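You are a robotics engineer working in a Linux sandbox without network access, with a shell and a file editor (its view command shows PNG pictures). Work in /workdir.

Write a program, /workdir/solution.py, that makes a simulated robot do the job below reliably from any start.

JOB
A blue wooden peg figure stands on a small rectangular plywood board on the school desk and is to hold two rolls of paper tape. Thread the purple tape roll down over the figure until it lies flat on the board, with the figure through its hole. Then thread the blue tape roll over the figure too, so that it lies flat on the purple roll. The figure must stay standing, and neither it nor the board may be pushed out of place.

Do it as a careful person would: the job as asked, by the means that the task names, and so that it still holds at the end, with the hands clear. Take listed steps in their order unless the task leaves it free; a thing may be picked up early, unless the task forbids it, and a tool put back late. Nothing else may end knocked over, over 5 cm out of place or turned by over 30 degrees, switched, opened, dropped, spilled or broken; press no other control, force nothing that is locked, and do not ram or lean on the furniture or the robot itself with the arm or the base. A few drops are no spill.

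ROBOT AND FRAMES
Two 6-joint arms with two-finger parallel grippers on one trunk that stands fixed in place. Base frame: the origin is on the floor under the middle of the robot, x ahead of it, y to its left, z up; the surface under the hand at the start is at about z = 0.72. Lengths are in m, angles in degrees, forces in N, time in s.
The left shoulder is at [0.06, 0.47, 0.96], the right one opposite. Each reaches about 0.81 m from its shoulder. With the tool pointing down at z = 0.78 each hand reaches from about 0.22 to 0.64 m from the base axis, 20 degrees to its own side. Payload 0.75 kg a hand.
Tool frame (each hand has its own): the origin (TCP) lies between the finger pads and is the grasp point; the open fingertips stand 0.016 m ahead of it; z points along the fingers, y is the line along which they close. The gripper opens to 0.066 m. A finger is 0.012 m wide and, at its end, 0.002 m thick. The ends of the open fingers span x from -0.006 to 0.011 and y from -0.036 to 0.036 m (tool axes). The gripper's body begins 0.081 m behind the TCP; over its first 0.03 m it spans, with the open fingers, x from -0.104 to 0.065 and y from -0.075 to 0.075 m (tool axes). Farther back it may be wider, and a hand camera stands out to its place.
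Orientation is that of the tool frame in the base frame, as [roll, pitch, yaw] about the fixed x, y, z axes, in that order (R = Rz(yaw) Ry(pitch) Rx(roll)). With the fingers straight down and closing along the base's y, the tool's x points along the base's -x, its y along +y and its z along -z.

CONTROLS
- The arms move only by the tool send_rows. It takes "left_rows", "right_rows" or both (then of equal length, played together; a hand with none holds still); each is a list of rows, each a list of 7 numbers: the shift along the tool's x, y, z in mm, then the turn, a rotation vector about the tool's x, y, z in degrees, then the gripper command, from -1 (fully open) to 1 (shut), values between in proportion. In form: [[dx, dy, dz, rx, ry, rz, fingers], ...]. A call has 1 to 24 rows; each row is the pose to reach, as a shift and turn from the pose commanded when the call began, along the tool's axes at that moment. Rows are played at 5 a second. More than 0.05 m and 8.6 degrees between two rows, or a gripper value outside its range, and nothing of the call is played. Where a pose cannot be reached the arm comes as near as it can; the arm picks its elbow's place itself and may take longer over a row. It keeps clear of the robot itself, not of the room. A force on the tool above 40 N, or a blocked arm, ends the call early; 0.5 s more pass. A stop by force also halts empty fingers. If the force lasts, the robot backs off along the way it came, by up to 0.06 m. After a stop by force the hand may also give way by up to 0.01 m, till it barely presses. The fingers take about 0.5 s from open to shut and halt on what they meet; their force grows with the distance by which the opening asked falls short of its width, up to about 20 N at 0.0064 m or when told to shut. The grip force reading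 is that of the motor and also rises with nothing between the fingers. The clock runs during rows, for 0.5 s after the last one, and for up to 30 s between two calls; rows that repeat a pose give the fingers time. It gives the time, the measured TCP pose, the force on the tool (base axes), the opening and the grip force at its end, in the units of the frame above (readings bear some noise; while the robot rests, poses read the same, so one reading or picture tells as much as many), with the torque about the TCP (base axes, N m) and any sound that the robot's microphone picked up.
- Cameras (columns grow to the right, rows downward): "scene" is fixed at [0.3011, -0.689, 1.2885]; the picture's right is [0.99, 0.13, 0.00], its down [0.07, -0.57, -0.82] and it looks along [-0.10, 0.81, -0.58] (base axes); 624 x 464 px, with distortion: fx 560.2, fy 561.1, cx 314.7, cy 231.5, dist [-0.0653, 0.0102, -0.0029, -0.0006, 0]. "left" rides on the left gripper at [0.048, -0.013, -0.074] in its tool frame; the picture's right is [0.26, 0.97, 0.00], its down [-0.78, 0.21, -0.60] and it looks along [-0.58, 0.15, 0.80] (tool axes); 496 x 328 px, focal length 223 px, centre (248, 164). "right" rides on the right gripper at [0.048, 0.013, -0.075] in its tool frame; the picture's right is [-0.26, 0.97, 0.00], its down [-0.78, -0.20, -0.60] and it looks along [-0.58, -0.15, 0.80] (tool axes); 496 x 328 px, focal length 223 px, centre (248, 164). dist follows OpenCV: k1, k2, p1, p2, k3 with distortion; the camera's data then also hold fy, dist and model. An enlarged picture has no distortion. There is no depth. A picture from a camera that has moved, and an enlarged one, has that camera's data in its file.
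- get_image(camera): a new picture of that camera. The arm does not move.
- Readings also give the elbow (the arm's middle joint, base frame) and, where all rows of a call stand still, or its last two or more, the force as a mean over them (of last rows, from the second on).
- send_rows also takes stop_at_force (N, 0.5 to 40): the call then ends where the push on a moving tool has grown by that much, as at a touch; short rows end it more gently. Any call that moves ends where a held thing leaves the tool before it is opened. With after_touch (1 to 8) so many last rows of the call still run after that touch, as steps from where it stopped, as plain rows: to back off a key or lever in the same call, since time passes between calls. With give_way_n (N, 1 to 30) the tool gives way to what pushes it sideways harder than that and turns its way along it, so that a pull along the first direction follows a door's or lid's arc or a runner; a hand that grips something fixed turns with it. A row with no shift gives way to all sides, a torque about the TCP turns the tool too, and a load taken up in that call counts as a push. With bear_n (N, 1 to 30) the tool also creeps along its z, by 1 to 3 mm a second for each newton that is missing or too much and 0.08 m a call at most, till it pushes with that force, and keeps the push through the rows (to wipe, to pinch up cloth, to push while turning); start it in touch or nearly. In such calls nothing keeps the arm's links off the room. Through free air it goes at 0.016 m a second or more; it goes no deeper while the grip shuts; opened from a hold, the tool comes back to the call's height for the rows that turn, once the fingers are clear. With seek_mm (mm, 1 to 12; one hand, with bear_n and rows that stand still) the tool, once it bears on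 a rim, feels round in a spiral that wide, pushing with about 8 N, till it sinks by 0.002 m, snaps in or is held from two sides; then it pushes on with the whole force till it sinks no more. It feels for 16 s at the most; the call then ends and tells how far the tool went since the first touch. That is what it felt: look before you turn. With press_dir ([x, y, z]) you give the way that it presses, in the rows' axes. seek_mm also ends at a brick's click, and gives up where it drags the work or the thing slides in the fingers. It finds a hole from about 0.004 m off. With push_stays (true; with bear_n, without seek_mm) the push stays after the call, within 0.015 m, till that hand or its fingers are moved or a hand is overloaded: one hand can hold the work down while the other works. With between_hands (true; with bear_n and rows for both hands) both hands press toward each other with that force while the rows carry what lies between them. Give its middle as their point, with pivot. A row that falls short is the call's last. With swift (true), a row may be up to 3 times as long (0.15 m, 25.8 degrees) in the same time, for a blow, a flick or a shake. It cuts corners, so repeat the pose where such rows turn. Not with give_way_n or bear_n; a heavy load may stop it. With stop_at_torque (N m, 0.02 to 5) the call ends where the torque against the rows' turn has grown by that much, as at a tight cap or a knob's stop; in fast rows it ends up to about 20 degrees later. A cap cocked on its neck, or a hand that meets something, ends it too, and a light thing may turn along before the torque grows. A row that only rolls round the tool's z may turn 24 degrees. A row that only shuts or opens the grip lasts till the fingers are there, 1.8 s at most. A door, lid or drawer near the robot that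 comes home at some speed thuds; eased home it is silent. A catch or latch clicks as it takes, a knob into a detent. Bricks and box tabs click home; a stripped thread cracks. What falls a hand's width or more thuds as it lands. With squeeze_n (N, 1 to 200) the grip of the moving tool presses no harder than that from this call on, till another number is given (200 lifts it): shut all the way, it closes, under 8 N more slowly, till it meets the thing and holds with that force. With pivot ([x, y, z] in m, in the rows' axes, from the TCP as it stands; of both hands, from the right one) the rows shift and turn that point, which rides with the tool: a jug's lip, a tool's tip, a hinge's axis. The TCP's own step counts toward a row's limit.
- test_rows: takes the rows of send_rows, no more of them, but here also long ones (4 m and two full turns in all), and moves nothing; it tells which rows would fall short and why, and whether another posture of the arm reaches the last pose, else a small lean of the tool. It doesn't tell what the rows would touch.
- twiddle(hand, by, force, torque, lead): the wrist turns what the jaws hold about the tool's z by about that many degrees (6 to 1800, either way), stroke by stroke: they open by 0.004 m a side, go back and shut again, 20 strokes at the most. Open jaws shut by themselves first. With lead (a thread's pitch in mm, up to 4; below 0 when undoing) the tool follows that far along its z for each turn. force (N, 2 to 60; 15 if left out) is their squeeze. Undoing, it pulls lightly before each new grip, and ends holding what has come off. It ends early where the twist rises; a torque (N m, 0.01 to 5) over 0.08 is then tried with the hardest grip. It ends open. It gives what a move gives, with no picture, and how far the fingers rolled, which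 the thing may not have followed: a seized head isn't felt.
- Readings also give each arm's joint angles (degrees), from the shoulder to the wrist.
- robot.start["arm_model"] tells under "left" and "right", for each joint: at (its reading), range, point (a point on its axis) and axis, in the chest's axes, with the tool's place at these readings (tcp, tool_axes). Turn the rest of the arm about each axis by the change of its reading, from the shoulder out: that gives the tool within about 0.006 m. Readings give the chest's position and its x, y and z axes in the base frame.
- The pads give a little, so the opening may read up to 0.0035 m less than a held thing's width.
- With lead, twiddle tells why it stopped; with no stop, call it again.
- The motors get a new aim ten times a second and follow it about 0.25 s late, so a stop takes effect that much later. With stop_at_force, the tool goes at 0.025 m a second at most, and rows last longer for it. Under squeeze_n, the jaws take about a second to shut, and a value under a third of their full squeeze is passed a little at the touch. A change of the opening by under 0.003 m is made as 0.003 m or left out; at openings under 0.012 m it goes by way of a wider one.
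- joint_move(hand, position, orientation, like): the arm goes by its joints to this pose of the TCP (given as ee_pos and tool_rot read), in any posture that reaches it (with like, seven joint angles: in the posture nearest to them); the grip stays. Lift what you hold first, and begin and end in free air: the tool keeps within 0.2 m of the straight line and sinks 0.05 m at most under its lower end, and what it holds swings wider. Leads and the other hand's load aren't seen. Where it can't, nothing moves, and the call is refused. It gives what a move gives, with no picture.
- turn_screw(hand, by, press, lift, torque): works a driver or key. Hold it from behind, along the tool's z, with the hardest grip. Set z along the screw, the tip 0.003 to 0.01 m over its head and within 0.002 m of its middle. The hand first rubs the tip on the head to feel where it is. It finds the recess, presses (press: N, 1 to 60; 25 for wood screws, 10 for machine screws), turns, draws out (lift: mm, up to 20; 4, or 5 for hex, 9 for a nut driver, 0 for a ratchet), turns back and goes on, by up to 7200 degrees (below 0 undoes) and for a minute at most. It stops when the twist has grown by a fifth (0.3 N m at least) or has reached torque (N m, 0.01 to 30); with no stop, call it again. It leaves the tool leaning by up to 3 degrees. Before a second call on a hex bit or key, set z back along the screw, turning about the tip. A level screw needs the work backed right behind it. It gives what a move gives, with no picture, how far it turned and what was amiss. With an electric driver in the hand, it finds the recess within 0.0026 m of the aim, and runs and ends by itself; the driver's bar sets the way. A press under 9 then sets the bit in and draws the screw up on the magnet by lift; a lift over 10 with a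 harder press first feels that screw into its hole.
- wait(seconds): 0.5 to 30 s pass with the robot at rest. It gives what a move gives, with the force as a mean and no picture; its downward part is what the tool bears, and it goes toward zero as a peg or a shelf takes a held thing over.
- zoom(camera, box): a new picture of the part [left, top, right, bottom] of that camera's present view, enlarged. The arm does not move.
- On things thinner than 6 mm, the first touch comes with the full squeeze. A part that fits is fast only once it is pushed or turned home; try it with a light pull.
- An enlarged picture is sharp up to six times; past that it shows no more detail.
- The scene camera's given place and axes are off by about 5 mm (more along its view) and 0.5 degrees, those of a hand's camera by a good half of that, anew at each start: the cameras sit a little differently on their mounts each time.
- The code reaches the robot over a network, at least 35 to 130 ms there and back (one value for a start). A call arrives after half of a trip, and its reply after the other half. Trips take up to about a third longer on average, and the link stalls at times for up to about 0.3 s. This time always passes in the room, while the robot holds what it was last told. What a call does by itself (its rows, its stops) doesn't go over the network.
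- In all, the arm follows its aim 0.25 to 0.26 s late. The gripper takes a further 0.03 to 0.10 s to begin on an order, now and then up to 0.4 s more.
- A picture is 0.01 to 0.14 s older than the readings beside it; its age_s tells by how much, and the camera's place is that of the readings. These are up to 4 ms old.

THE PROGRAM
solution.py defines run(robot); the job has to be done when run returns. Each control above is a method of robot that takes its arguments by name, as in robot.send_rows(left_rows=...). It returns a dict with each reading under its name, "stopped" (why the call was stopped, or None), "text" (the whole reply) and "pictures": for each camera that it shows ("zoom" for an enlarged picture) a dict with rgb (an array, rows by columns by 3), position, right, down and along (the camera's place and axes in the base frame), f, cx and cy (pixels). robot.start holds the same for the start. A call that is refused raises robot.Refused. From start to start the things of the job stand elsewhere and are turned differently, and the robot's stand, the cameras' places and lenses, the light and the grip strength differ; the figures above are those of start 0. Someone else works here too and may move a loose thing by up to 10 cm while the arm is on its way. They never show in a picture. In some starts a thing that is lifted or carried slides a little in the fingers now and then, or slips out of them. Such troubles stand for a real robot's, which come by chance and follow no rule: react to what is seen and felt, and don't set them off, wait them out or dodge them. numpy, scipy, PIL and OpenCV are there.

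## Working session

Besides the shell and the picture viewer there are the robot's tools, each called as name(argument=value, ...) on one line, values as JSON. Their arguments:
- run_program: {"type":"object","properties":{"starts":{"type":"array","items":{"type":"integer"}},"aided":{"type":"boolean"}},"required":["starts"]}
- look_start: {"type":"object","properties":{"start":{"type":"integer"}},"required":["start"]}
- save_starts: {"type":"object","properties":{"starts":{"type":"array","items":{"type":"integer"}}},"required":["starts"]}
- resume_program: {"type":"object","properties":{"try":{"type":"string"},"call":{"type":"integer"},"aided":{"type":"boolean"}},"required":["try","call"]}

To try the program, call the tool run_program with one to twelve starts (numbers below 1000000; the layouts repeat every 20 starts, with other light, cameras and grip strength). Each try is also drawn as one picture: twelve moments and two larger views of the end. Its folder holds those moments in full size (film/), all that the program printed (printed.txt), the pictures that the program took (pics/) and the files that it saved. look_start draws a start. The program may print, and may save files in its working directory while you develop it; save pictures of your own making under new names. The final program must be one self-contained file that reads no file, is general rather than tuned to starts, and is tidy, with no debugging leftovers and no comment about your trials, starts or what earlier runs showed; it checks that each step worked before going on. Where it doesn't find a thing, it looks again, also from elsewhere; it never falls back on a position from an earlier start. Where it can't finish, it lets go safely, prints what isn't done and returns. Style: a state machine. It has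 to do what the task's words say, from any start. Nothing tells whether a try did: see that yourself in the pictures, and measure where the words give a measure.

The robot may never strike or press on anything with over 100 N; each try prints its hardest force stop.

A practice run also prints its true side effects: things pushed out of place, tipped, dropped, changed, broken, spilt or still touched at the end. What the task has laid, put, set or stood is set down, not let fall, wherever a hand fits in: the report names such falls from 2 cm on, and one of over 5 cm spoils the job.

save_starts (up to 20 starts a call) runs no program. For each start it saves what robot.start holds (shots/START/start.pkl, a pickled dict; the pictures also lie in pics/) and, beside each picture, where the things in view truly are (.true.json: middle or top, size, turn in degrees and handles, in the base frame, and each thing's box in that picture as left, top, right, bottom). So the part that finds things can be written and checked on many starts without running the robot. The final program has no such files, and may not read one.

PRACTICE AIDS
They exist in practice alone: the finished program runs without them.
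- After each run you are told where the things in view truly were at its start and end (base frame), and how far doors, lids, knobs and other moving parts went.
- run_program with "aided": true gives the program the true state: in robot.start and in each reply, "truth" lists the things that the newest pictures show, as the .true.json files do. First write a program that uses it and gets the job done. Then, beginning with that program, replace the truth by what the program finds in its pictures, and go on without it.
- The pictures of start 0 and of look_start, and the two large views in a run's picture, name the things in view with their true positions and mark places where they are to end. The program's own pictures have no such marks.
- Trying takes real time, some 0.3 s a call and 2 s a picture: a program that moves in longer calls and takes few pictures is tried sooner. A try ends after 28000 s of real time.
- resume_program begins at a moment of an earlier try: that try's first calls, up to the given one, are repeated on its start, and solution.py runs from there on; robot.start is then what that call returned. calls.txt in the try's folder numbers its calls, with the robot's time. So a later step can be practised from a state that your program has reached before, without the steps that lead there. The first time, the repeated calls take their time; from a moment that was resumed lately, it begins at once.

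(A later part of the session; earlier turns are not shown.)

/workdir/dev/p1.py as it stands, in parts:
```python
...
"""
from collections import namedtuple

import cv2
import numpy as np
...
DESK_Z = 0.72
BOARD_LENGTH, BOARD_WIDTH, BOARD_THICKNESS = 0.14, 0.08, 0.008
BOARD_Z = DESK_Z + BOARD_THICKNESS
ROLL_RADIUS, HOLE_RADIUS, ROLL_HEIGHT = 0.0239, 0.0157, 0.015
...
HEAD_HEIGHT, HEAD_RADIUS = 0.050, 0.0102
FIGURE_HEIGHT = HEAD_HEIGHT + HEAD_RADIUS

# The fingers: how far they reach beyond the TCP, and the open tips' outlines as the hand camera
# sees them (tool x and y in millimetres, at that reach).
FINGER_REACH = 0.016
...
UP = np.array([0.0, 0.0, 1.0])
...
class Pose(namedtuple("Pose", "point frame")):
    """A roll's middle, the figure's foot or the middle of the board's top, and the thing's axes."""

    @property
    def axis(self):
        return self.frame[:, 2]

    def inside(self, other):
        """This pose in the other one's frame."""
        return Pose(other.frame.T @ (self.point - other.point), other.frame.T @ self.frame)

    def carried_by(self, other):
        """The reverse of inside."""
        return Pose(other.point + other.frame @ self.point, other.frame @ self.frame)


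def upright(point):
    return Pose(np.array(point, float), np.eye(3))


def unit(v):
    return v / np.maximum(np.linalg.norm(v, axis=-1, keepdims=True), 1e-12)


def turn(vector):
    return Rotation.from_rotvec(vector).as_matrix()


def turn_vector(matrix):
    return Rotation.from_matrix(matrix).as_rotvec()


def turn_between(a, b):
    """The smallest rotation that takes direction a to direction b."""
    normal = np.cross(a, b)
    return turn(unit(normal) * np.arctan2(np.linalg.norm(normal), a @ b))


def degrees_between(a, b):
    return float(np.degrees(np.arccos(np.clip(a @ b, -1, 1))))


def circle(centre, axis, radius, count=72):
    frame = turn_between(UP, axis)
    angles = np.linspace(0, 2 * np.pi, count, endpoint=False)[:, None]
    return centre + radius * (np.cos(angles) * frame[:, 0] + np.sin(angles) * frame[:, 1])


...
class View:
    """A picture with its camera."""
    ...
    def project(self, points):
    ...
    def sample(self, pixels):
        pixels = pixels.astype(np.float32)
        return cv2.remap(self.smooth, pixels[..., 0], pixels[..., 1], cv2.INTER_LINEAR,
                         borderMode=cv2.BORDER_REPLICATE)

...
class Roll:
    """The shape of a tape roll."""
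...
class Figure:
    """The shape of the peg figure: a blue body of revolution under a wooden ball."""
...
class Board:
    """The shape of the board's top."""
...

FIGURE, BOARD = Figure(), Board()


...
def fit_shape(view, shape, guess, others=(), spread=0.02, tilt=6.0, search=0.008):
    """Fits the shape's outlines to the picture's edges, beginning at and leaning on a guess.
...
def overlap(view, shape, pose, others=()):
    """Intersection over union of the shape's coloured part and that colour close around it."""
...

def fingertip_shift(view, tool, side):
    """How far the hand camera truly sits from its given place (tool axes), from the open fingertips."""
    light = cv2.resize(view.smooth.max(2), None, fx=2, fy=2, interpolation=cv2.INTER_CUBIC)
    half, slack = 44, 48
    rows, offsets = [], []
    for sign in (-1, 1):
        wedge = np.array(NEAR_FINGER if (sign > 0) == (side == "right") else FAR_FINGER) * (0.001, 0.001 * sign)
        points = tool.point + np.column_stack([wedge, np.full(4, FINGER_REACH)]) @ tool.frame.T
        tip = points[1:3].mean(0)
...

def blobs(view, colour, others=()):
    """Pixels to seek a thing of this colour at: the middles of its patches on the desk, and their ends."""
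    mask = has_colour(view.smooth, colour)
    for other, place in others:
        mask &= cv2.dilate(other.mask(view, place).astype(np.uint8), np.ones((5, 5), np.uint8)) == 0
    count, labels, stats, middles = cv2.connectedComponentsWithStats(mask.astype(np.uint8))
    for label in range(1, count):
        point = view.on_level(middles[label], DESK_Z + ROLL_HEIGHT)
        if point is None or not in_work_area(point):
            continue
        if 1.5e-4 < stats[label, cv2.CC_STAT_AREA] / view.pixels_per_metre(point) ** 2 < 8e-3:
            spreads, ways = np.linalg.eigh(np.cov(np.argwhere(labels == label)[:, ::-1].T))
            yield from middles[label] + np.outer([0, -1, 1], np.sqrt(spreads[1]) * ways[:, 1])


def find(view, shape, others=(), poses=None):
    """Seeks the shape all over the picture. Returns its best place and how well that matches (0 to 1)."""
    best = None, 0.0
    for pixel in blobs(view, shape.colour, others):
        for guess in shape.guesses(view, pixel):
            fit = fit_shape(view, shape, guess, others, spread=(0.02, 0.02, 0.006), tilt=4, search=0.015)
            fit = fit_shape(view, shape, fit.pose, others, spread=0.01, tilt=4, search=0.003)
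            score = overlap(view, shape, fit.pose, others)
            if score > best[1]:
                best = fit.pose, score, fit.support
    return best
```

View /workdir/pics/s.png

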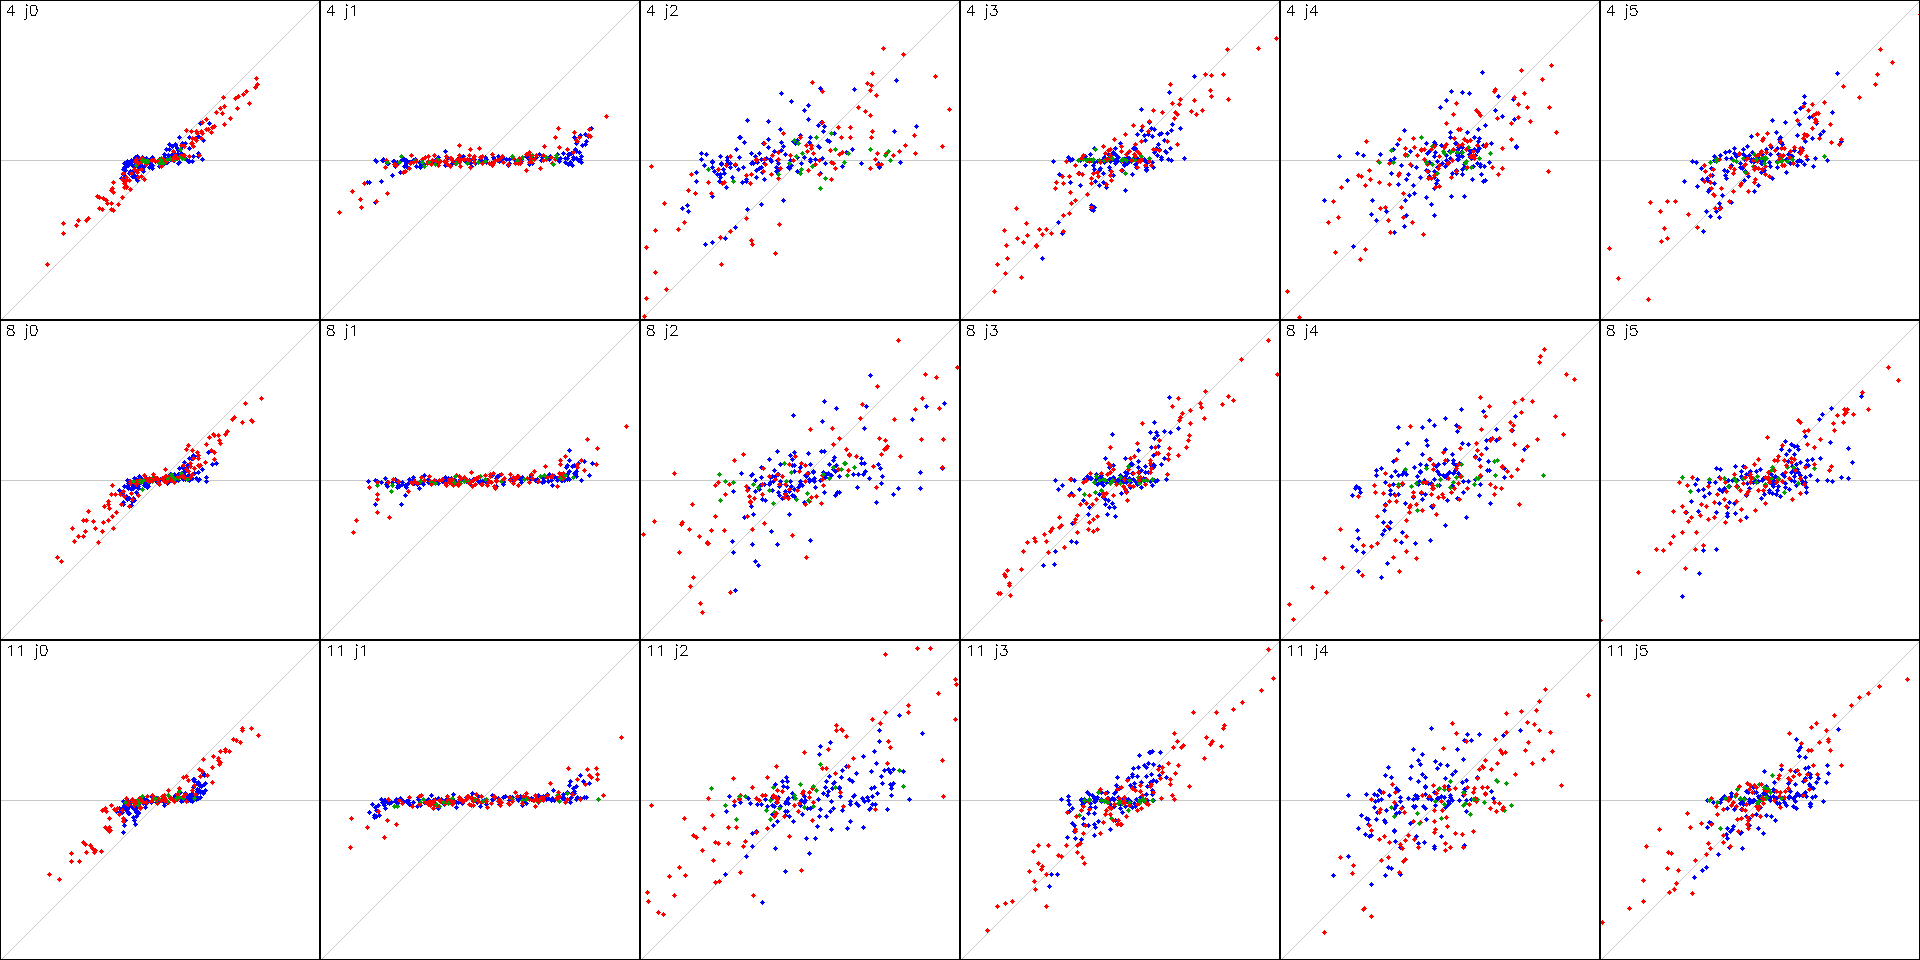

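```bash
cd /workdir && cp dev/p1.py dev/p1_old.py && cp dev/p2.py dev/p2_old.py && python - <<'E'
s=open('dev/p1.py').read()
s=s.replace('''from collections import namedtuple

''','''from collections import Counter, namedtuple
from enum import Enum

''')
s=s.replace('''FIGURE, BOARD = Figure(), Board()
''','''PURPLE, BLUE, FIGURE, BOARD = Roll("purple"), Roll("blue"), Figure(), Board()
''')
i=s.index('def find(view'); j=s.index('def blobs(')
tip=s[s.index('def fingertip_shift'):j]
blobs=s[j:i]
s=s[:s.index('def fingertip_shift')]+blobs+'''def find(view, shape, others=()):
    """Seeks the shape all over the picture. Returns its pose, or None."""
    best, best_score = None, 0.3
    for pixel in blobs(view, shape.colour, others):
        for guess in shape.guesses(view, pixel):
            for search in (0.015, 0.004):
                fit = fit_shape(view, shape, guess, others, spread=(0.02, 0.02, 0.004), tilt=3, search=search)
                guess = guess._replace(point=np.append(fit.pose.point[:2], guess.point[2]))
            score = fit.support * overlap(view, shape, fit.pose, others)
            if score > best_score:
                best, best_score = fit.pose, score
    return best


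def follow(view, shape, guess, others=(), tilt=6.0):
    """Measures a thing that is near the guess. Returns its pose, or None if it isn't there."""
    for search in (0.012, 0.003):
        fit = fit_shape(view, shape, guess, others, tilt=tilt, search=search)
        guess = fit.pose
    return fit.pose if fit.support > 0.6 and overlap(view, shape, fit.pose, others) > 0.55 else None


def clutter(view, points, desk):
    """The share of the points that don't look like bare desk, whose colour is taken around desk."""
    def tints(places):
        colours = view.sample(view.project(places)[None])[0] + 4
        return np.log(colours[:, :2] / colours[:, 1:]), view.shows(places) & (colours.max(1) > 45)

    around, seen = tints(np.vstack([circle(desk, UP, radius) for radius in (0.04, 0.06, 0.08)]))
    bare = np.median(around[seen], axis=0) if seen.any() else 0
    own, seen = tints(points)
    return np.mean(np.where(seen, np.clip(np.linalg.norm(own - bare, axis=1) / 0.06 - 0.7, 0, 1), 0.2))


'''+tip+'''class Stand:
    """The board, the figure and the rolls on it: one shape, followed from picture to picture."""

    def __init__(self):
        self.parts = {BOARD: upright((0, 0, 0)), FIGURE: upright((0, 0, 0))}
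        self.rolls = []
        self.pose = None

    def add(self, roll):
        self.parts[roll] = upright(self.parts[FIGURE].point + (self.top + ROLL_HEIGHT / 2) * UP)
        self.rolls.append(roll)

    def remove(self, roll):
        del self.parts[roll]
        self.rolls.remove(roll)

    @property
    def top(self):
        """The height above the board at which the next roll comes to lie."""
        return len(self.rolls) * ROLL_HEIGHT

    def place(self, shape):
        return self.parts[shape].carried_by(self.pose)

    def things(self, but=None):
        return [(shape, self.place(shape)) for shape in [FIGURE, *self.rolls] if shape is not but]

    def contains(self, pose, points, margin):
        return np.any([shape.contains(part.carried_by(pose), points, margin)
                       for shape, part in self.parts.items()], axis=0)

    def outlines(self, view, pose):
        return [outline for shape, part in self.parts.items()
                for outline in shape.outlines(view, part.carried_by(pose))]

    def locate(self, view, others=()):
        """Seeks the stand all over the picture. Tells whether the figure stands there."""
        guesses = [self.pose] if self.pose else []
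        anchor = self.rolls[-1] if self.rolls else FIGURE
        seen = find(view, anchor, others)
        if seen:
            foot = seen.point - self.parts[anchor].point[2] * UP
            yaws = [self.pose.frame] if self.pose else []
            guesses += [Pose(foot, frame) for frame in yaws + [turn(np.radians(a) * UP) for a in range(0, 180, 15)]]
        if not guesses:
            return False
        self.pose = max((fit_shape(view, self, guess, others, spread=0.012, tilt=(4, 4, 12), search=0.012)
                         for guess in guesses), key=lambda fit: fit.count).pose
        self.follow(view, others, slack=4)
        return self.follow(view, others, slack=2) and self.shows(view, FIGURE, others)

    def follow(self, view, others=(), slack=1):
        """Measures the stand anew near its last pose. Tells whether it is still there."""
        whole = fit_shape(view, self, self.pose, others, spread=0.0012 * slack, tilt=0.4 * slack, search=0.003)
        if whole.support < 0.4:
            return False
        self.pose = whole.pose
        for shape in [*self.rolls, FIGURE]:
            fit = fit_shape(view, shape, self.place(shape), [*others, *self.things(but=shape)],
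                            spread=(0.0007 * slack, 0.0007 * slack, 0.0002), tilt=0.1, search=0.003)
            if fit.support > 0.55 and fit.count > 30:
                self.parts[shape].point[:2] = fit.pose.inside(self.pose).point[:2]
        return True

    def shows(self, view, shape, others=()):
        """Whether the picture shows this part in its place, standing or lying flat."""
        others = [*others, *self.things(but=shape)]
        fit = fit_shape(view, shape, self.place(shape), others, spread=0.003, tilt=3, search=0.002)
        pose = fit.pose.inside(self.place(shape))
        print("   shows", shape.colour, shape is FIGURE, round(fit.support, 2), fit.count, round(overlap(view, shape, fit.pose, others), 2), pose.point * 1000, round(degrees_between(pose.axis, UP), 1))  # DEV
        return (fit.support > 0.45 and overlap(view, shape, fit.pose, others) > 0.4
                and np.linalg.norm(pose.point) < 0.005 and degrees_between(pose.axis, UP) < 6)
'''
open('dev/p1.py','w').write(s)
E
cat > dev/p2.py <<'E'


# --------------------------------------------------------------------------------------- arms

HAND_LENGTH = 0.2      # from the wrist to the TCP
EASY_STRETCH = 0.55    # from the shoulder to the wrist; a straighter arm takes its own friction for a force
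FULL_STRETCH = 0.568
LEANS = np.radians(np.arange(10, 39, 2))  # the hand leans outwards to reach farther
OPEN, SHUT = -1.0, 1.0
CLOSE_UP = [83, 0, 413, 218]  # the part of the hand camera's picture that shows the work


class Dropped(Exception):
    """The roll has left the fingers."""


class Blocked(Exception):
    """The arm doesn't get where it is sent."""


def level_direction(heading):
    return np.array([np.cos(heading), np.sin(heading), 0.0])


def tool_axes(heading, lean):
    """Fingers down, leaning towards the heading, and closing level across it."""
    ahead = level_direction(heading)
    along, across = np.sin(lean) * ahead - np.cos(lean) * UP, np.cross(UP, ahead)
    return np.column_stack([np.cross(across, along), across, along])


class Arm:
    """One arm with its camera. Moves lead each joint by the angle that its friction makes it trail."""
    JOINTS = [0, 1, 3, 4, 5, 6]
    TRAIL = np.radians([0.15, 1.1, 0.3, 0.14, 0.16, 0.14])
    STILL = np.radians([0.04, 0.05, 0.1, 0.15, 0.1, 0.2])  # a joint stays put for less than this

    def __init__(self, robot, side):
        self.robot, self.side = robot, side
        model, chest = robot.start["arm_model"][side], np.array(robot.start["chest position"])
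        self.zero = np.radians(model["at"])[self.JOINTS]
        self.pivots = np.array(model["point"])[self.JOINTS] + chest
        self.hinges = unit(np.array(model["axis"])[self.JOINTS])
        self.shoulder = self.pivots[1]
        self.read(robot.start)
        self.home = self.command = self.tool
        self.bias = np.zeros(6)
        self.trail = self.TRAIL.copy()
        self.doubt = np.array([np.diag([1.0, 0.02])] * 6)
        self.grip = OPEN
        self.held = None  # the held roll's pose in the tool frame
        self.camera_shifts = []

    def read(self, reply):
        self.tool = Pose(np.array(reply[f"{self.side}_ee_pos"]),
                         Rotation.from_euler("xyz", reply[f"{self.side}_tool_rot"], degrees=True).as_matrix())
        self.angles = np.radians(reply[f"{self.side}_joint angles"])[self.JOINTS]
        self.gap = reply[f"{self.side}_finger_gap"]

    def look(self, close_up=False):
        """A picture of the hand camera, whose place is corrected by where it sees the open fingertips."""
        if close_up:
            picture = self.robot.zoom(camera=self.side, box=CLOSE_UP)["pictures"]["zoom"]
        else:
            picture = self.robot.get_image(camera=self.side)["pictures"][self.side]
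            shift = fingertip_shift(View(picture), self.tool, self.side) if self.gap > 0.065 else None
            if shift is not None and self.tool.point[2] > DESK_Z + 0.04:
                self.camera_shifts.append(shift)
        return View(picture, self.tool.frame @ np.median(self.camera_shifts or [np.zeros(3)], axis=0))

    def heading(self, point):
        return np.arctan2(point[1] - self.shoulder[1], point[0] - self.shoulder[0])

    def distance(self, point):
        return np.linalg.norm((point - self.shoulder)[:2])

    def stretch(self, point, axes):
        return self.distance(point - HAND_LENGTH * axes[:, 2])

    def lean_for(self, point, swing=0.0):
        """The least lean with which the point is in easy reach, the hand swung that far aside; or None."""
        return next((lean for lean in LEANS
                     if self.stretch(point, tool_axes(self.heading(point) + swing, lean)) <= EASY_STRETCH), None)

    def forward(self, angles):
        """The tool's pose at these joint angles, and its Jacobian."""
        rotation, shift, lines = np.eye(3), np.zeros(3), []
        for hinge, pivot, angle in zip(self.hinges, self.pivots, angles - self.zero):
            lines.append((rotation @ hinge, rotation @ pivot + shift))
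            bend = turn(hinge * angle)
            shift, rotation = shift + rotation @ (pivot - bend @ pivot), rotation @ bend
        pose = self.home.carried_by(Pose(shift, rotation))
        hinges, pivots = np.array(lines).transpose(1, 0, 2)
        return pose, np.hstack([np.cross(hinges, pose.point - pivots), hinges]).T

    def inverse(self, pose, angles):
        weight = np.array([1, 1, 1, 0.1, 0.1, 0.1])
        for _ in range(12):
            here, jacobian = self.forward(angles)
            error = np.append(pose.point - here.point, turn_vector(pose.frame @ here.frame.T)) * weight
            if np.abs(error).max() < 2e-5:
                break
            jacobian = jacobian * weight[:, None]
            angles = angles + np.clip(np.linalg.solve(jacobian.T @ jacobian + 2e-4 * np.eye(6),
                                                      jacobian.T @ error), -0.2, 0.2)
        return angles

    def play(self, poses):
        """Sends poses as rows, with more in between where they lie far apart. Tells whether all were played."""
        steps = [self.command]
        for pose in poses:
            steps += between(steps[-1], pose, lambda count: np.arange(1, count + 1) / count, 0.045, 8)
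        for first in range(1, len(steps), 24):
            part = [step.inside(self.command) for step in steps[first:first + 24]]
            rows = [[*(1000 * step.point).tolist(), *np.degrees(turn_vector(step.frame)).tolist(), self.grip]
                    for step in part]
            reply = self.robot.send_rows(**{f"{self.side}_rows": rows})
            self.read(reply)
            self.command = self.tool if reply["stopped"] else steps[first + len(rows) - 1]
            if self.held and self.gap < 1.3 * ROLL_RADIUS:
                self.held = None
                raise Dropped
            if reply["stopped"]:
                return False
        return True

    def move(self, goal, pace=0.025, touch=False):
        """Moves the tool along a straight line, by about pace a row. With touch it may meet something."""
        def eased(count):
            return (1 - np.cos(np.pi * np.arange(1, count + 2) / (count + 1))) / 2

        distance = np.linalg.norm(goal.point - self.tool.point)
        path = [self.inverse(self.tool, self.angles)]
        for pose in between(self.tool, goal, eased, pace, 4):
            path.append(self.inverse(pose, path[-1]))
        path = np.array(path)
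        moving = np.ptp(path, axis=0) > self.STILL
        senses = np.sign(np.diff(path, axis=0)) * moving
        aims = np.where(moving, path, path[0]) + self.bias + self.trail * np.vstack([0.8 * senses[0], senses])
        played = self.play([self.forward(aim)[0] for aim in [*aims, aims[-1]]])
        if played and not touch and np.linalg.norm(goal.point - self.tool.point) < 0.02:
            self.learn(aims[-1], senses[-1], distance)

    def learn(self, aim, senses, distance):
        """Updates each joint's bias and trail from where it came to rest (a Kalman filter a joint)."""
        lag = np.clip(aim - self.inverse(self.tool, self.angles), -0.05, 0.05)
        for joint, sense in enumerate(senses):
            self.doubt[joint] += np.diag([0.003 + 0.5 * distance + 8 * distance ** 2, 0.0005 + 0.03 * distance])
            if sense:
                row = np.array([1.0, sense])
                gain = self.doubt[joint] @ row / (row @ self.doubt[joint] @ row + 0.05)
                surprise = lag[joint] - self.bias[joint] - sense * self.trail[joint]
                self.bias[joint] += gain[0] * surprise
                self.trail[joint] = np.clip(self.trail[joint] + gain[1] * surprise,
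                                            0.6 * self.TRAIL[joint], 1.6 * self.TRAIL[joint])
                self.doubt[joint] -= np.outer(gain, row @ self.doubt[joint])

    def go(self, goal, pace=0.025):
        """Moves through free air and checks that the tool got there."""
        for _ in range(3):
            self.move(goal, pace)
            if np.linalg.norm(goal.point - self.tool.point) < 0.012:
                return
        raise Blocked

    def rise(self, z, up=UP):
        if self.tool.point[2] < z - 0.01:
            self.go(self.tool.shifted((z - self.tool.point[2]) * up), pace=0.015)

    def travel(self, goal):
        """Goes to a pose above the things, clear over all of them."""
        self.rise(TRAVEL_Z)
        self.go(goal)

    def park(self):
        point = np.array([0.33, np.copysign(0.4, self.shoulder[1]), DESK_Z + 0.28])
        if np.linalg.norm(point - self.tool.point) > 0.03:
            self.travel(Pose(point, tool_axes(self.heading(point), 0.1)))

    def set_grip(self, grip):
        self.grip, self.held = grip, None
        for _ in range(3):
            self.play([self.command] * 3)
            if (self.gap > 0.063) == (grip == OPEN):
                return
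E
python - <<'E'
s=open('/workdir/dev/p1.py').read()
s=s.replace('''        return Pose(other.point + other.frame @ self.point, other.frame @ self.frame)
''','''        return Pose(other.point + other.frame @ self.point, other.frame @ self.frame)

    def shifted(self, by):
        return Pose(self.point + by, self.frame)
''')
s=s.replace('''    """A roll's middle, the figure's foot or the middle of the board's top, and the thing's axes."""''','''    """The TCP, a roll's middle, the figure's foot or the middle of the board's top, with its axes."""''')
s=s.replace('''def circle(centre''','''def between(start, end, shares, metres, degrees):
    """Poses on the straight way to the end, about so many metres and degrees apart."""
    way, swing = end.point - start.point, turn_vector(end.frame @ start.frame.T)
    count = int(np.ceil(max(1, np.linalg.norm(way) / metres, np.degrees(np.linalg.norm(swing)) / degrees)))
    return [Pose(start.point + share * way, turn(share * swing) @ start.frame) for share in shares(count)]


def circle(centre''',1)
s=s.replace('''FIGURE_HEIGHT = HEAD_HEIGHT + HEAD_RADIUS
''','''FIGURE_HEIGHT = HEAD_HEIGHT + HEAD_RADIUS
TRAVEL_Z = DESK_Z + 0.125  # a TCP this high keeps the fingers and a held roll above everything
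''')
open('/workdir/dev/p1.py','w').write(s)
E
cat > dev/p3.py <<'E'


# ---------------------------------------------------------------------------------------- job

TIP = np.array([0.005, 0.0, FINGER_REACH])  # the middle between the fingers' ends, in the tool frame
TIP_CORNERS = np.array([(x, y, FINGER_REACH) for x in (-0.001, 0.010) for y in (-0.036, 0.036)])
GRIP_DEPTH = 0.0045     # the fingers' ends reach this far below the roll's middle
HOVER_HEIGHT = 0.1      # of the roll's middle above the board, for the first look at the figure
THREADING_REACH = EASY_STRETCH + HAND_LENGTH * np.sin(np.radians(28))
SWINGS = np.radians([0, 15, -15, 30, -30, 45, -45, 60, -60, 75, -75, 90, -90])
LOOKOUTS = [(0.36, -0.18), (0.36, 0.14), (0.5, -0.04), (0.42, -0.36), (0.48, 0.3), (0.28, -0.03)]

# Points of the open hand (tool frame): the widening fingers, the body's front and the camera.
HAND_POINTS = np.array(
    [(0.002 + x * (0.008 + 0.3 * back), side * (0.033 + y * (0.003 + 0.4 * back)), FINGER_REACH - back)
     for back in np.linspace(0, 0.097, 12) for x in (-1, 0, 1) for y in (0, 0.5, 1) for side in (-1, 1)]
    + [(x, y, -0.081) for x in np.linspace(-0.104, 0.065, 12) for y in np.linspace(-0.075, 0.075, 11)]
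    + [(x, y, -0.062) for x in np.linspace(0.03, 0.07, 4) for y in np.linspace(-0.035, 0.035, 6)])
FOOTPRINTS = np.array([(x, side * y, 0.0) for x in np.linspace(-0.012, 0.012, 7)
                       for y in np.linspace(0.029, 0.05, 8) for side in (-1, 1)])

State = Enum("State", "SURVEY CHOOSE_HAND APPROACH GRASP SET_ASIDE AIM THREAD RELEASE INSPECT RECOVER GIVE_UP PARK DONE")


def gripping_pose(roll, axes):
    """The tool's pose with these axes and the fingers on both sides of the roll."""
    return Pose(roll.point - GRIP_DEPTH * roll.axis - axes @ TIP, axes)


class Job:
    """The state machine. Each state is the method of its name and returns the next state."""
    MOST_VISITS = 16

    def __init__(self, robot):
        self.robot = robot
        self.arms = [Arm(robot, side) for side in ("right", "left")]
        self.arm = self.arms[0]
        self.stand = Stand()
        self.places = {}      # where the things were last seen
        self.desk_spots = []  # where rolls have lain, so where there is desk
        self.overview = None  # the last picture of the scene camera
        self.lookout = 0      # how many views the present search has used up
        self.aside = None     # where the roll is to be set down instead of being threaded
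        self.picked = None    # where it lay, as the hand saw it
        self.lean = self.swing = 0.0
        self.axes = np.eye(3)
        self.trouble = None

    @property
    def roll(self):
        return BLUE if self.stand.rolls else PURPLE

    @property
    def carried(self):
        return self.arm.held.carried_by(self.arm.tool)

    def run(self):
        state, visits = State.SURVEY, Counter()
        while state is not State.DONE:
            visits[state] += 1
            if visits[state] > self.MOST_VISITS:
                self.trouble = self.trouble or f"{state.name} failed too often"
                state = {State.GIVE_UP: State.PARK, State.PARK: State.DONE}.get(state, State.GIVE_UP)
                continue
            print(state.name, self.roll.colour, self.arm.side)  # DEV
            try:
                state = getattr(self, state.name.lower())()
            except (Dropped, Blocked, self.robot.Refused) as error:
                print(f"{state.name}: {type(error).__name__} {error}")
                state = state if state in (State.GIVE_UP, State.PARK) else State.RECOVER
        for roll in (PURPLE, BLUE):
            if roll not in self.stand.rolls:
                print(f"Not done: the {roll.colour} roll isn't on the figure ({self.trouble}).")
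        if len(self.stand.rolls) == 2:
            print("Done: both rolls lie flat around the standing figure.")

    # Finding the things

    def survey(self):
        """Looks from one place after another till the figure and the next roll are found."""
        while self.lookout < 2 * (len(LOOKOUTS) + 3):
            view = self.next_view()
            known = [(shape, self.places[shape]) for shape in [FIGURE] if shape in self.places]
            for roll in (PURPLE, BLUE)[len(self.stand.rolls):]:
                seen = find(view, roll)
                if seen:
                    self.places[roll] = seen
                    self.desk_spots.append(seen.point)
            if not known:
                seen = find(view, FIGURE, [(roll, self.places[roll]) for roll in (PURPLE, BLUE) if roll in self.places])
                if seen:
                    self.places[FIGURE] = seen
            if FIGURE in self.places and self.roll in self.places:
                return State.CHOOSE_HAND
        self.trouble = "the figure" if FIGURE not in self.places else f"the {self.roll.colour} roll"
        self.trouble += " wasn't found"
        return State.GIVE_UP

    def next_view(self):
        """The scene camera, the hand from higher up, the scene camera past the arms, then each lookout."""
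        number = self.lookout % (len(LOOKOUTS) + 3)
        self.lookout += 1
        if number == 1:
            return self.look_at(self.arm.tool.point, 0.22)
        if number > 2:
            point = np.append(LOOKOUTS[number - 3], DESK_Z)
            self.take_turn(min(self.arms, key=lambda arm: arm.distance(point)))
            return self.look_at(point, 0.22)
        if number == 2:
            for arm in (self.arm, *self.arms):
                arm.travel(arm.home)
        self.overview = View(self.robot.get_image(camera="scene")["pictures"]["scene"])
        return self.overview

    def take_turn(self, arm):
        for other in self.arms:
            if other is not arm:
                other.park()
        self.arm = arm

    def look_at(self, point, height):
        """A picture of a place on the desk, from that high and a little short of it."""
        heading, lean = self.arm.heading(point), self.arm.lean_for(point) or LEANS[-1]
        back = min(height * np.tan(lean) + 0.025, self.arm.distance(point) - 0.24)
        station = np.append(point[:2], DESK_Z + height) - back * level_direction(heading)
        self.arm.travel(Pose(station, tool_axes(heading, lean)))
        return self.arm.look()

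    # Picking up

    def choose_hand(self):
        """Takes the hand that reaches both the roll and the figure, or one that brings the roll nearer."""
        roll, figure = self.places[self.roll].point, self.places[FIGURE].point
        arm = min(self.arms, key=lambda arm: max(arm.distance(roll), arm.distance(figure)))
        fetcher, threader = (min(self.arms, key=lambda arm: arm.distance(point)) for point in (roll, figure))
        self.aside = None
        if fetcher is not threader and max(arm.distance(roll), arm.distance(figure)) > THREADING_REACH:
            self.aside = self.handover_spot(fetcher, threader)
            arm = arm if self.aside is None else fetcher
        if arm.lean_for(roll) is None or arm.lean_for(figure if self.aside is None else self.aside) is None:
            self.trouble = "out of reach"
            return State.GIVE_UP
        self.take_turn(arm)
        return State.APPROACH

    def handover_spot(self, fetcher, threader):
        """A bare spot, well off the board and among the known places, that both hands reach; or None."""
        figure = self.places[FIGURE].point
        known = np.array([figure, *self.desk_spots])
        board = Pose(figure, self.stand.pose.frame if self.stand.pose else np.eye(3))
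        half = np.array([BOARD_LENGTH, BOARD_WIDTH if self.stand.pose else BOARD_LENGTH]) / 2
        costs = {}
        for x in np.arange(known[:, 0].min(), known[:, 0].max(), 0.01):
            for y in np.arange(known[:, 1].min(), known[:, 1].max(), 0.01):
                spot = np.array([x, y, DESK_Z])
                room = np.linalg.norm(np.maximum(abs(upright(spot).inside(board).point[:2]) - half, 0))
                reach = max(threader.distance(spot) + 0.015, fetcher.distance(spot))
                if room > 0.045 and reach < THREADING_REACH:
                    area = np.vstack([circle(spot, UP, radius, 24) for radius in (0.01, 0.025, 0.04)])
                    costs[x, y] = max(reach, 0.6) - 2 * min(room, 0.07) + 0.2 * clutter(self.overview, area, spot)
        return np.append(min(costs, key=costs.get), DESK_Z) if costs else None

    def approach(self):
        """Looks at the roll from above and chooses how to turn the hand for it."""
        expected = self.places[self.roll]
        view = self.look_at(expected.point, TRAVEL_Z - DESK_Z + 0.01)
        self.picked = find(view, self.roll)
        if not self.picked:
            del self.places[self.roll]
            return State.SURVEY
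        if np.linalg.norm((self.picked.point - expected.point)[:2]) > 0.035:
            self.places[self.roll] = self.picked
            return State.CHOOSE_HAND
        goal = self.places[FIGURE].point if self.aside is None else self.aside
        figure = self.places[FIGURE].point + self.picked.point - expected.point
        foot = self.picked.point - ROLL_HEIGHT / 2 * UP
        costs = {}
        for swing in SWINGS:
            lean = max(self.arm.lean_for(self.picked.point, swing) or LEANS[-1], self.arm.lean_for(goal))
            heading = self.arm.heading(foot) + swing
            tool = gripping_pose(self.picked, tool_axes(heading, lean))
            hand = tool.point + HAND_POINTS @ tool.frame.T - figure
            room = np.linalg.norm(hand[hand[:, 2] < FIGURE_HEIGHT + 0.015, :2], axis=1).min()
            costs[swing, lean] = (clutter(view, foot + FOOTPRINTS @ turn(heading * UP).T, foot)
                                  + 0.12 * abs(swing) + 0.4 * lean + 80 * max(0, 0.04 - room)
                                  + 100 * max(0, self.arm.stretch(tool.point, tool.frame) - FULL_STRETCH))
        print("   costs", " ".join("%d/%d:%.2f" % (round(np.degrees(k[0])), round(np.degrees(k[1])), c) for k, c in costs.items()))  # DEV
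        self.swing, self.lean = min(costs, key=costs.get)
        return State.GRASP

    def grasp(self):
        """Comes down around the roll, measuring it again at each height, shuts the fingers and lifts."""
        arm, roll = self.arm, self.picked
        level = tool_axes(arm.heading(roll.point) + self.swing, self.lean)
        axes = level
        arm.go(gripping_pose(roll, axes).shifted(0.1 * UP))
        for height, leeway in [(0.045, 0.025), (0.018, 0.008)] + [(0.0, 0.005)] * 4:
            arm.move(gripping_pose(roll, axes).shifted(height * roll.axis), pace=0.012, touch=height == 0)
            seen = follow(arm.look(), self.roll, roll)
            if not seen or np.linalg.norm(seen.point - roll.point) > leeway or degrees_between(seen.axis, UP) > 30:
                break
            roll = seen
            if height > 0 and degrees_between(axes @ level.T @ UP, roll.axis) > 1.5:
                axes = turn_between(UP, roll.axis) @ level
            miss = arm.tool.point + arm.tool.frame @ TIP - roll.point + GRIP_DEPTH * roll.axis
            print("   grasp", height, "miss", miss * 1000, "axis", np.degrees(roll.axis[:2]), "z", round((roll.point[2] - 0.7275) * 1000, 1), "shift", np.median(arm.camera_shifts or [np.zeros(3)], axis=0) * 1000)  # DEV
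            if height == 0 and np.linalg.norm(miss) < 0.003 and abs(miss @ roll.axis) < 0.0018:
                arm.set_grip(SHUT)
                if abs(arm.gap - 2 * ROLL_RADIUS) > 0.008:
                    break
                self.picked, arm.held = roll, roll.inside(arm.tool)
                self.lookout = 0
                arm.rise(TRAVEL_Z)
                return State.AIM if self.aside is None else State.SET_ASIDE
        if arm.grip == SHUT:
            arm.set_grip(OPEN)
        return State.APPROACH

    def measure_held(self, view, others=()):
        """Measures how the roll sits in the fingers now. Tells whether it was seen."""
        for slide in (0.0, 0.008):
            seen = follow(view, self.roll, self.carried.shifted(-slide * UP), others, tilt=10)
            if seen:
                self.arm.held = seen.inside(self.arm.tool)
                return True
        return False

    def levelled(self, point, up, most=20):
        """Tool axes that bring the held roll flat at the point, by most degrees and as far as the arm allows."""
        axis = self.axes @ self.arm.held.axis
        tilt = degrees_between(axis, up)
        limit = max(FULL_STRETCH, self.arm.stretch(point, self.axes))
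        for angle in np.arange(min(tilt, most), 1, -1) if tilt > 2.5 else []:
            axes = turn(np.radians(angle) * unit(np.cross(axis, up))) @ self.axes
            if self.arm.stretch(point, axes) <= limit and degrees_between(axes[:, 2], -up) < 40:
                return axes
        return self.axes

    def bring(self, point, **options):
        """Moves the held roll's middle to the point."""
        self.arm.move(Pose(point - self.axes @ self.arm.held.point, self.axes), **options)

    def room_below(self, surface):
        """How far the hand may come down till the roll is all but on the surface, the fingers clear of it."""
        roll, tool = self.carried.inside(surface), self.arm.tool.inside(surface)
        rim = circle(roll.point - ROLL_HEIGHT / 2 * roll.axis, roll.axis, ROLL_RADIUS)
        return min(rim[:, 2].min() - 0.002, (tool.point + TIP_CORNERS @ tool.frame.T)[:, 2].min() - 0.0035)

    def set_aside(self):
        """Sets the roll down on the desk: for the other hand, or where it lay, to grip it anew."""
        arm, surface = self.arm, self.picked.shifted(-ROLL_HEIGHT / 2 * self.picked.axis)
        if self.aside is not None:
            self.places[self.roll], way = upright(self.aside + ROLL_HEIGHT / 2 * UP), self.aside - self.places[self.roll].point
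            surface = surface.shifted(way - UP * (way @ surface.axis) / surface.axis[2])
            self.swing = 0.0
        self.axes = tool_axes(arm.heading(surface.point) + self.swing, self.lean)
        arm.travel(Pose(np.append(surface.point[:2], TRAVEL_Z), self.axes))
        self.measure_held(arm.look(close_up=True))
        self.axes = self.levelled(surface.point, surface.axis)
        self.bring(surface.point + 0.03 * surface.axis, pace=0.015)
        self.measure_held(arm.look(close_up=True))
        self.bring(self.carried.point - (self.room_below(surface) + 0.003) * surface.axis, pace=0.005, touch=True)
        arm.set_grip(OPEN)
        arm.rise(TRAVEL_Z)
        return State.CHOOSE_HAND

    # Threading

    def aim(self):
        """Carries the roll over the figure, and measures the figure and the roll's seat in the fingers."""
        arm, figure = self.arm, self.places[FIGURE].point
        heading = arm.heading(figure)
        self.axes = tool_axes(heading, self.lean)
        for ahead, aside, higher in [(0, 0, 0), (-0.015, 0.02, 0.01), (-0.06, -0.03, 0.04), (-0.1, 0.05, 0.08)]:
            point = np.append(figure[:2], BOARD_Z + HOVER_HEIGHT) + turn(heading * UP) @ (ahead, aside, higher)
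            arm.travel(Pose(point - self.axes @ arm.held.point, self.axes))
            view = arm.look(close_up=higher < 0.02)
            if not self.measure_held(view):
                return State.SET_ASIDE
            if self.stand.locate(view, [(self.roll, self.carried)]):
                break
        else:
            self.stand.pose = None
            del self.places[FIGURE]
            self.aside = None
            return State.SET_ASIDE
        figure = self.stand.place(FIGURE)
        if np.linalg.norm((figure.point - self.places[FIGURE].point)[:2]) > 0.035:
            self.places[FIGURE] = figure
            return State.AIM if (arm.lean_for(figure.point) or np.inf) <= self.lean + 0.04 else State.SET_ASIDE
        return State.THREAD

    def thread(self):
        """Lowers the roll over the figure in short steps, centring it by a new picture at each."""
        arm = self.arm
        for _ in range(30):
            figure = self.stand.place(FIGURE)
            offset = self.carried.inside(figure).point
            miss, over_head = np.linalg.norm(offset[:2]), offset[2] - ROLL_HEIGHT / 2 - FIGURE_HEIGHT
            room = self.room_below(figure.shifted(self.stand.top * figure.axis))
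            self.dev_step(offset, room)  # DEV
            if room < 0.002:
                return State.RELEASE
            self.axes = self.levelled(figure.point, figure.axis, most=20 if over_head > 0.015 else 4)
            if over_head > 0.005 and not self.sits_well(figure.axis):
                return State.SET_ASIDE
            if miss > 0.003:
                step = max(over_head - 0.018, 0)
            else:
                step = room if room < 0.008 else min(0.012 + max(over_head - 0.01, 0), room - 0.005)
            self.bring(figure.point + (offset[2] - step) * figure.axis, pace=0.005, touch=step > room - 0.002)
            view = arm.look(close_up=True)
            seen = self.measure_held(view, self.stand.things())
            seen &= self.stand.follow(view, [(self.roll, self.carried)])
            if not seen and over_head - step > 0:
                return State.AIM
        return State.RECOVER

    def sits_well(self, up):
        """Whether the fingers still have a fair hold of the roll and can bring it flat enough."""
        held = self.arm.held
        return (held.point - TIP) @ held.axis > -0.0045 and degrees_between(self.axes @ held.axis, up) < 11

    def release(self):
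        self.arm.set_grip(OPEN)
        self.arm.rise(self.arm.tool.point[2] + 0.07, self.stand.pose.axis)
        return State.INSPECT

    def inspect(self):
        """Checks, from more than one place if need be, that the roll lies flat around the standing figure."""
        roll, figure = self.roll, self.stand.place(FIGURE).point
        self.stand.add(roll)
        for aside, height in [(0, 0.12), (0.04, 0.14)]:
            view = self.look_at(figure + turn(self.arm.heading(figure) * UP) @ (0, aside, 0), height)
            if self.stand.locate(view) and all(self.stand.shows(view, part) for part in self.stand.rolls):
                print("   parts", {(s.colour, s is FIGURE): p.point * 1000 for s, p in self.stand.parts.items()})  # DEV
                self.lookout = 0
                if roll is BLUE:
                    return State.PARK
                return State.CHOOSE_HAND if BLUE in self.places else State.SURVEY
        self.stand.remove(roll)
        del self.places[roll]
        return State.SURVEY

    # Setbacks and the end

    def recover(self):
        """Gets the hand clear after a slip or a blocked move, and finds out where the roll is."""
        arm = self.arm
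        if arm.held:
            arm.rise(TRAVEL_Z)
            self.aside = None
            return State.SET_ASIDE
        arm.set_grip(OPEN)
        arm.rise(TRAVEL_Z)
        if self.stand.pose and np.linalg.norm((arm.tool.point - self.stand.pose.point)[:2]) < 0.04:
            return State.INSPECT
        self.places.pop(self.roll, None)
        return State.SURVEY

    def give_up(self):
        if self.arm.held:
            self.aside = None
            self.set_aside()
        return State.PARK

    def park(self):
        self.arm.park()
        return State.DONE


def run(robot):
    Job(robot).run()
E
cat > dev/log.py <<'E'


# DEV LOGGING
import pickle, time, traceback
np.set_printoptions(precision=1, suppress=True, linewidth=220, sign=' ', floatmode='fixed')
LOG = []
class Spy:
    def __init__(self, robot):
        self._r = robot; self.start = robot.start; self.Refused = robot.Refused; self.calls = 0; self.truth = robot.start.get('truth'); self.fmax = 0; self.t = 0
    def __getattr__(self, name):
        def call(**kw):
            r = getattr(self._r, name)(**kw); self.calls += 1
            if r.get('truth') is not None and r.get('pictures'): self.truth = r['truth']
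            if r.get('stopped'): print('   STOP call', self.calls, r['stopped'][:200])
            if 'sound' in r and r['sound']: print('   SOUND', r['sound'])
            for s in ('left', 'right'):
                if s + '_rows' in kw: self.F = np.linalg.norm(r[s + '_ft_force']); self.fmax = max(self.fmax, self.F); self.t = r['time']
            for k, p in (r.get('pictures') or {}).items():
                LOG.append(dict(kind='pic', tag='%d %s' % (self.calls, kw['camera']), pic=p, truth=r.get('truth'), call=self.calls))
            return r
        return call
_look = Arm.look
def look(self, close_up=False):
    v = _look(self, close_up); LOG[-1].update(origin=v.origin, tool=tuple(self.tool), held=self.held and tuple(self.held), side=self.side); return v
Arm.look = look
_move = Arm.move
def move(self, goal, pace=0.025, touch=False):
    p0 = self.tool.point; _move(self, goal, pace, touch); H = turn(UP * self.heading(goal.point))
    print('      move', self.robot.calls, self.side[0], H.T @ (goal.point - p0) * 1000, 'err', H.T @ (self.tool.point - goal.point) * 1000, np.degrees(H.T @ turn_vector(self.tool.frame @ goal.frame.T)), 'str %.3f F %.0f gap %.1f' % (self.stretch(goal.point, goal.frame), self.robot.F, self.gap * 1000))
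Arm.move = move
def dev_step(self, offset, room):
    f = self.stand.place(FIGURE); H = turn(UP * self.arm.heading(f.point)); held = self.arm.held
    LOG[-1].update(shapes=[(s.colour, type(s).__name__, tuple(self.stand.place(s))) for s in self.stand.parts] + [(self.roll.colour, 'Roll', tuple(self.carried))])
    off = H.T @ turn_between(f.axis, UP) @ f.frame @ offset; out = ''
    T = LOG[-1].get('truth') or []
    ft = [t for t in T if t['name'] == 'wooden peg figure']; rt = [t for t in T if t['name'] == 'paper tape roll' and np.linalg.norm(np.array(t['centre']) - self.carried.point) < 0.04]
    if ft and rt:
        r = max(rt, key=lambda t: t['centre'][2]); tr = H.T @ (np.array(r['centre']) - ft[0]['centre'] + UP * 0.030)
        out = 'ERR %s true tilt %d fig %s %d' % ((off - tr) * 1000, r['tilt'], ft[0]['centre'], ft[0]['tilt'])
    print('   thread', self.robot.calls, off * 1000, 'room %.1f' % (room * 1000), 'tilt', np.degrees(H.T @ (self.carried.axis - f.axis))[:2], 'hold %.1f' % (1000 * (held.point - TIP) @ held.axis), 'up', np.degrees(f.axis[:2]), 'figoff', self.stand.parts[FIGURE].point[:2] * 1000, out)
Job.dev_step = dev_step
def run(robot):
    spy = Spy(robot); t0 = time.process_time()
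    try:
        job = Job(spy)
        if 'stage' in globals(): stage(job); job = Job2(job, spy) if 'Job2' in globals() else job
        job.run()
    finally:
        print('calls', spy.calls, 'time', spy.t, 'cpu %.0f' % (time.process_time() - t0), 'Fmax %.0f' % spy.fmax)
        pickle.dump(LOG, open('log.pkl', 'wb'))
E
cat > dev/build.sh <<'E'
cd /workdir
if [ "$1" = final ]; then cat dev/p1.py dev/p2.py dev/p3.py | grep -v '# DEV$' > solution.py
else cat dev/p1.py dev/p2.py dev/p3.py dev/log.py $@ > solution.py; fi
python -c "import ast;ast.parse(open('solution.py').read())"; wc -l solution.py
E
sh dev/build.sh; python -c "import solution"
```

```text
1150 solution.py
```

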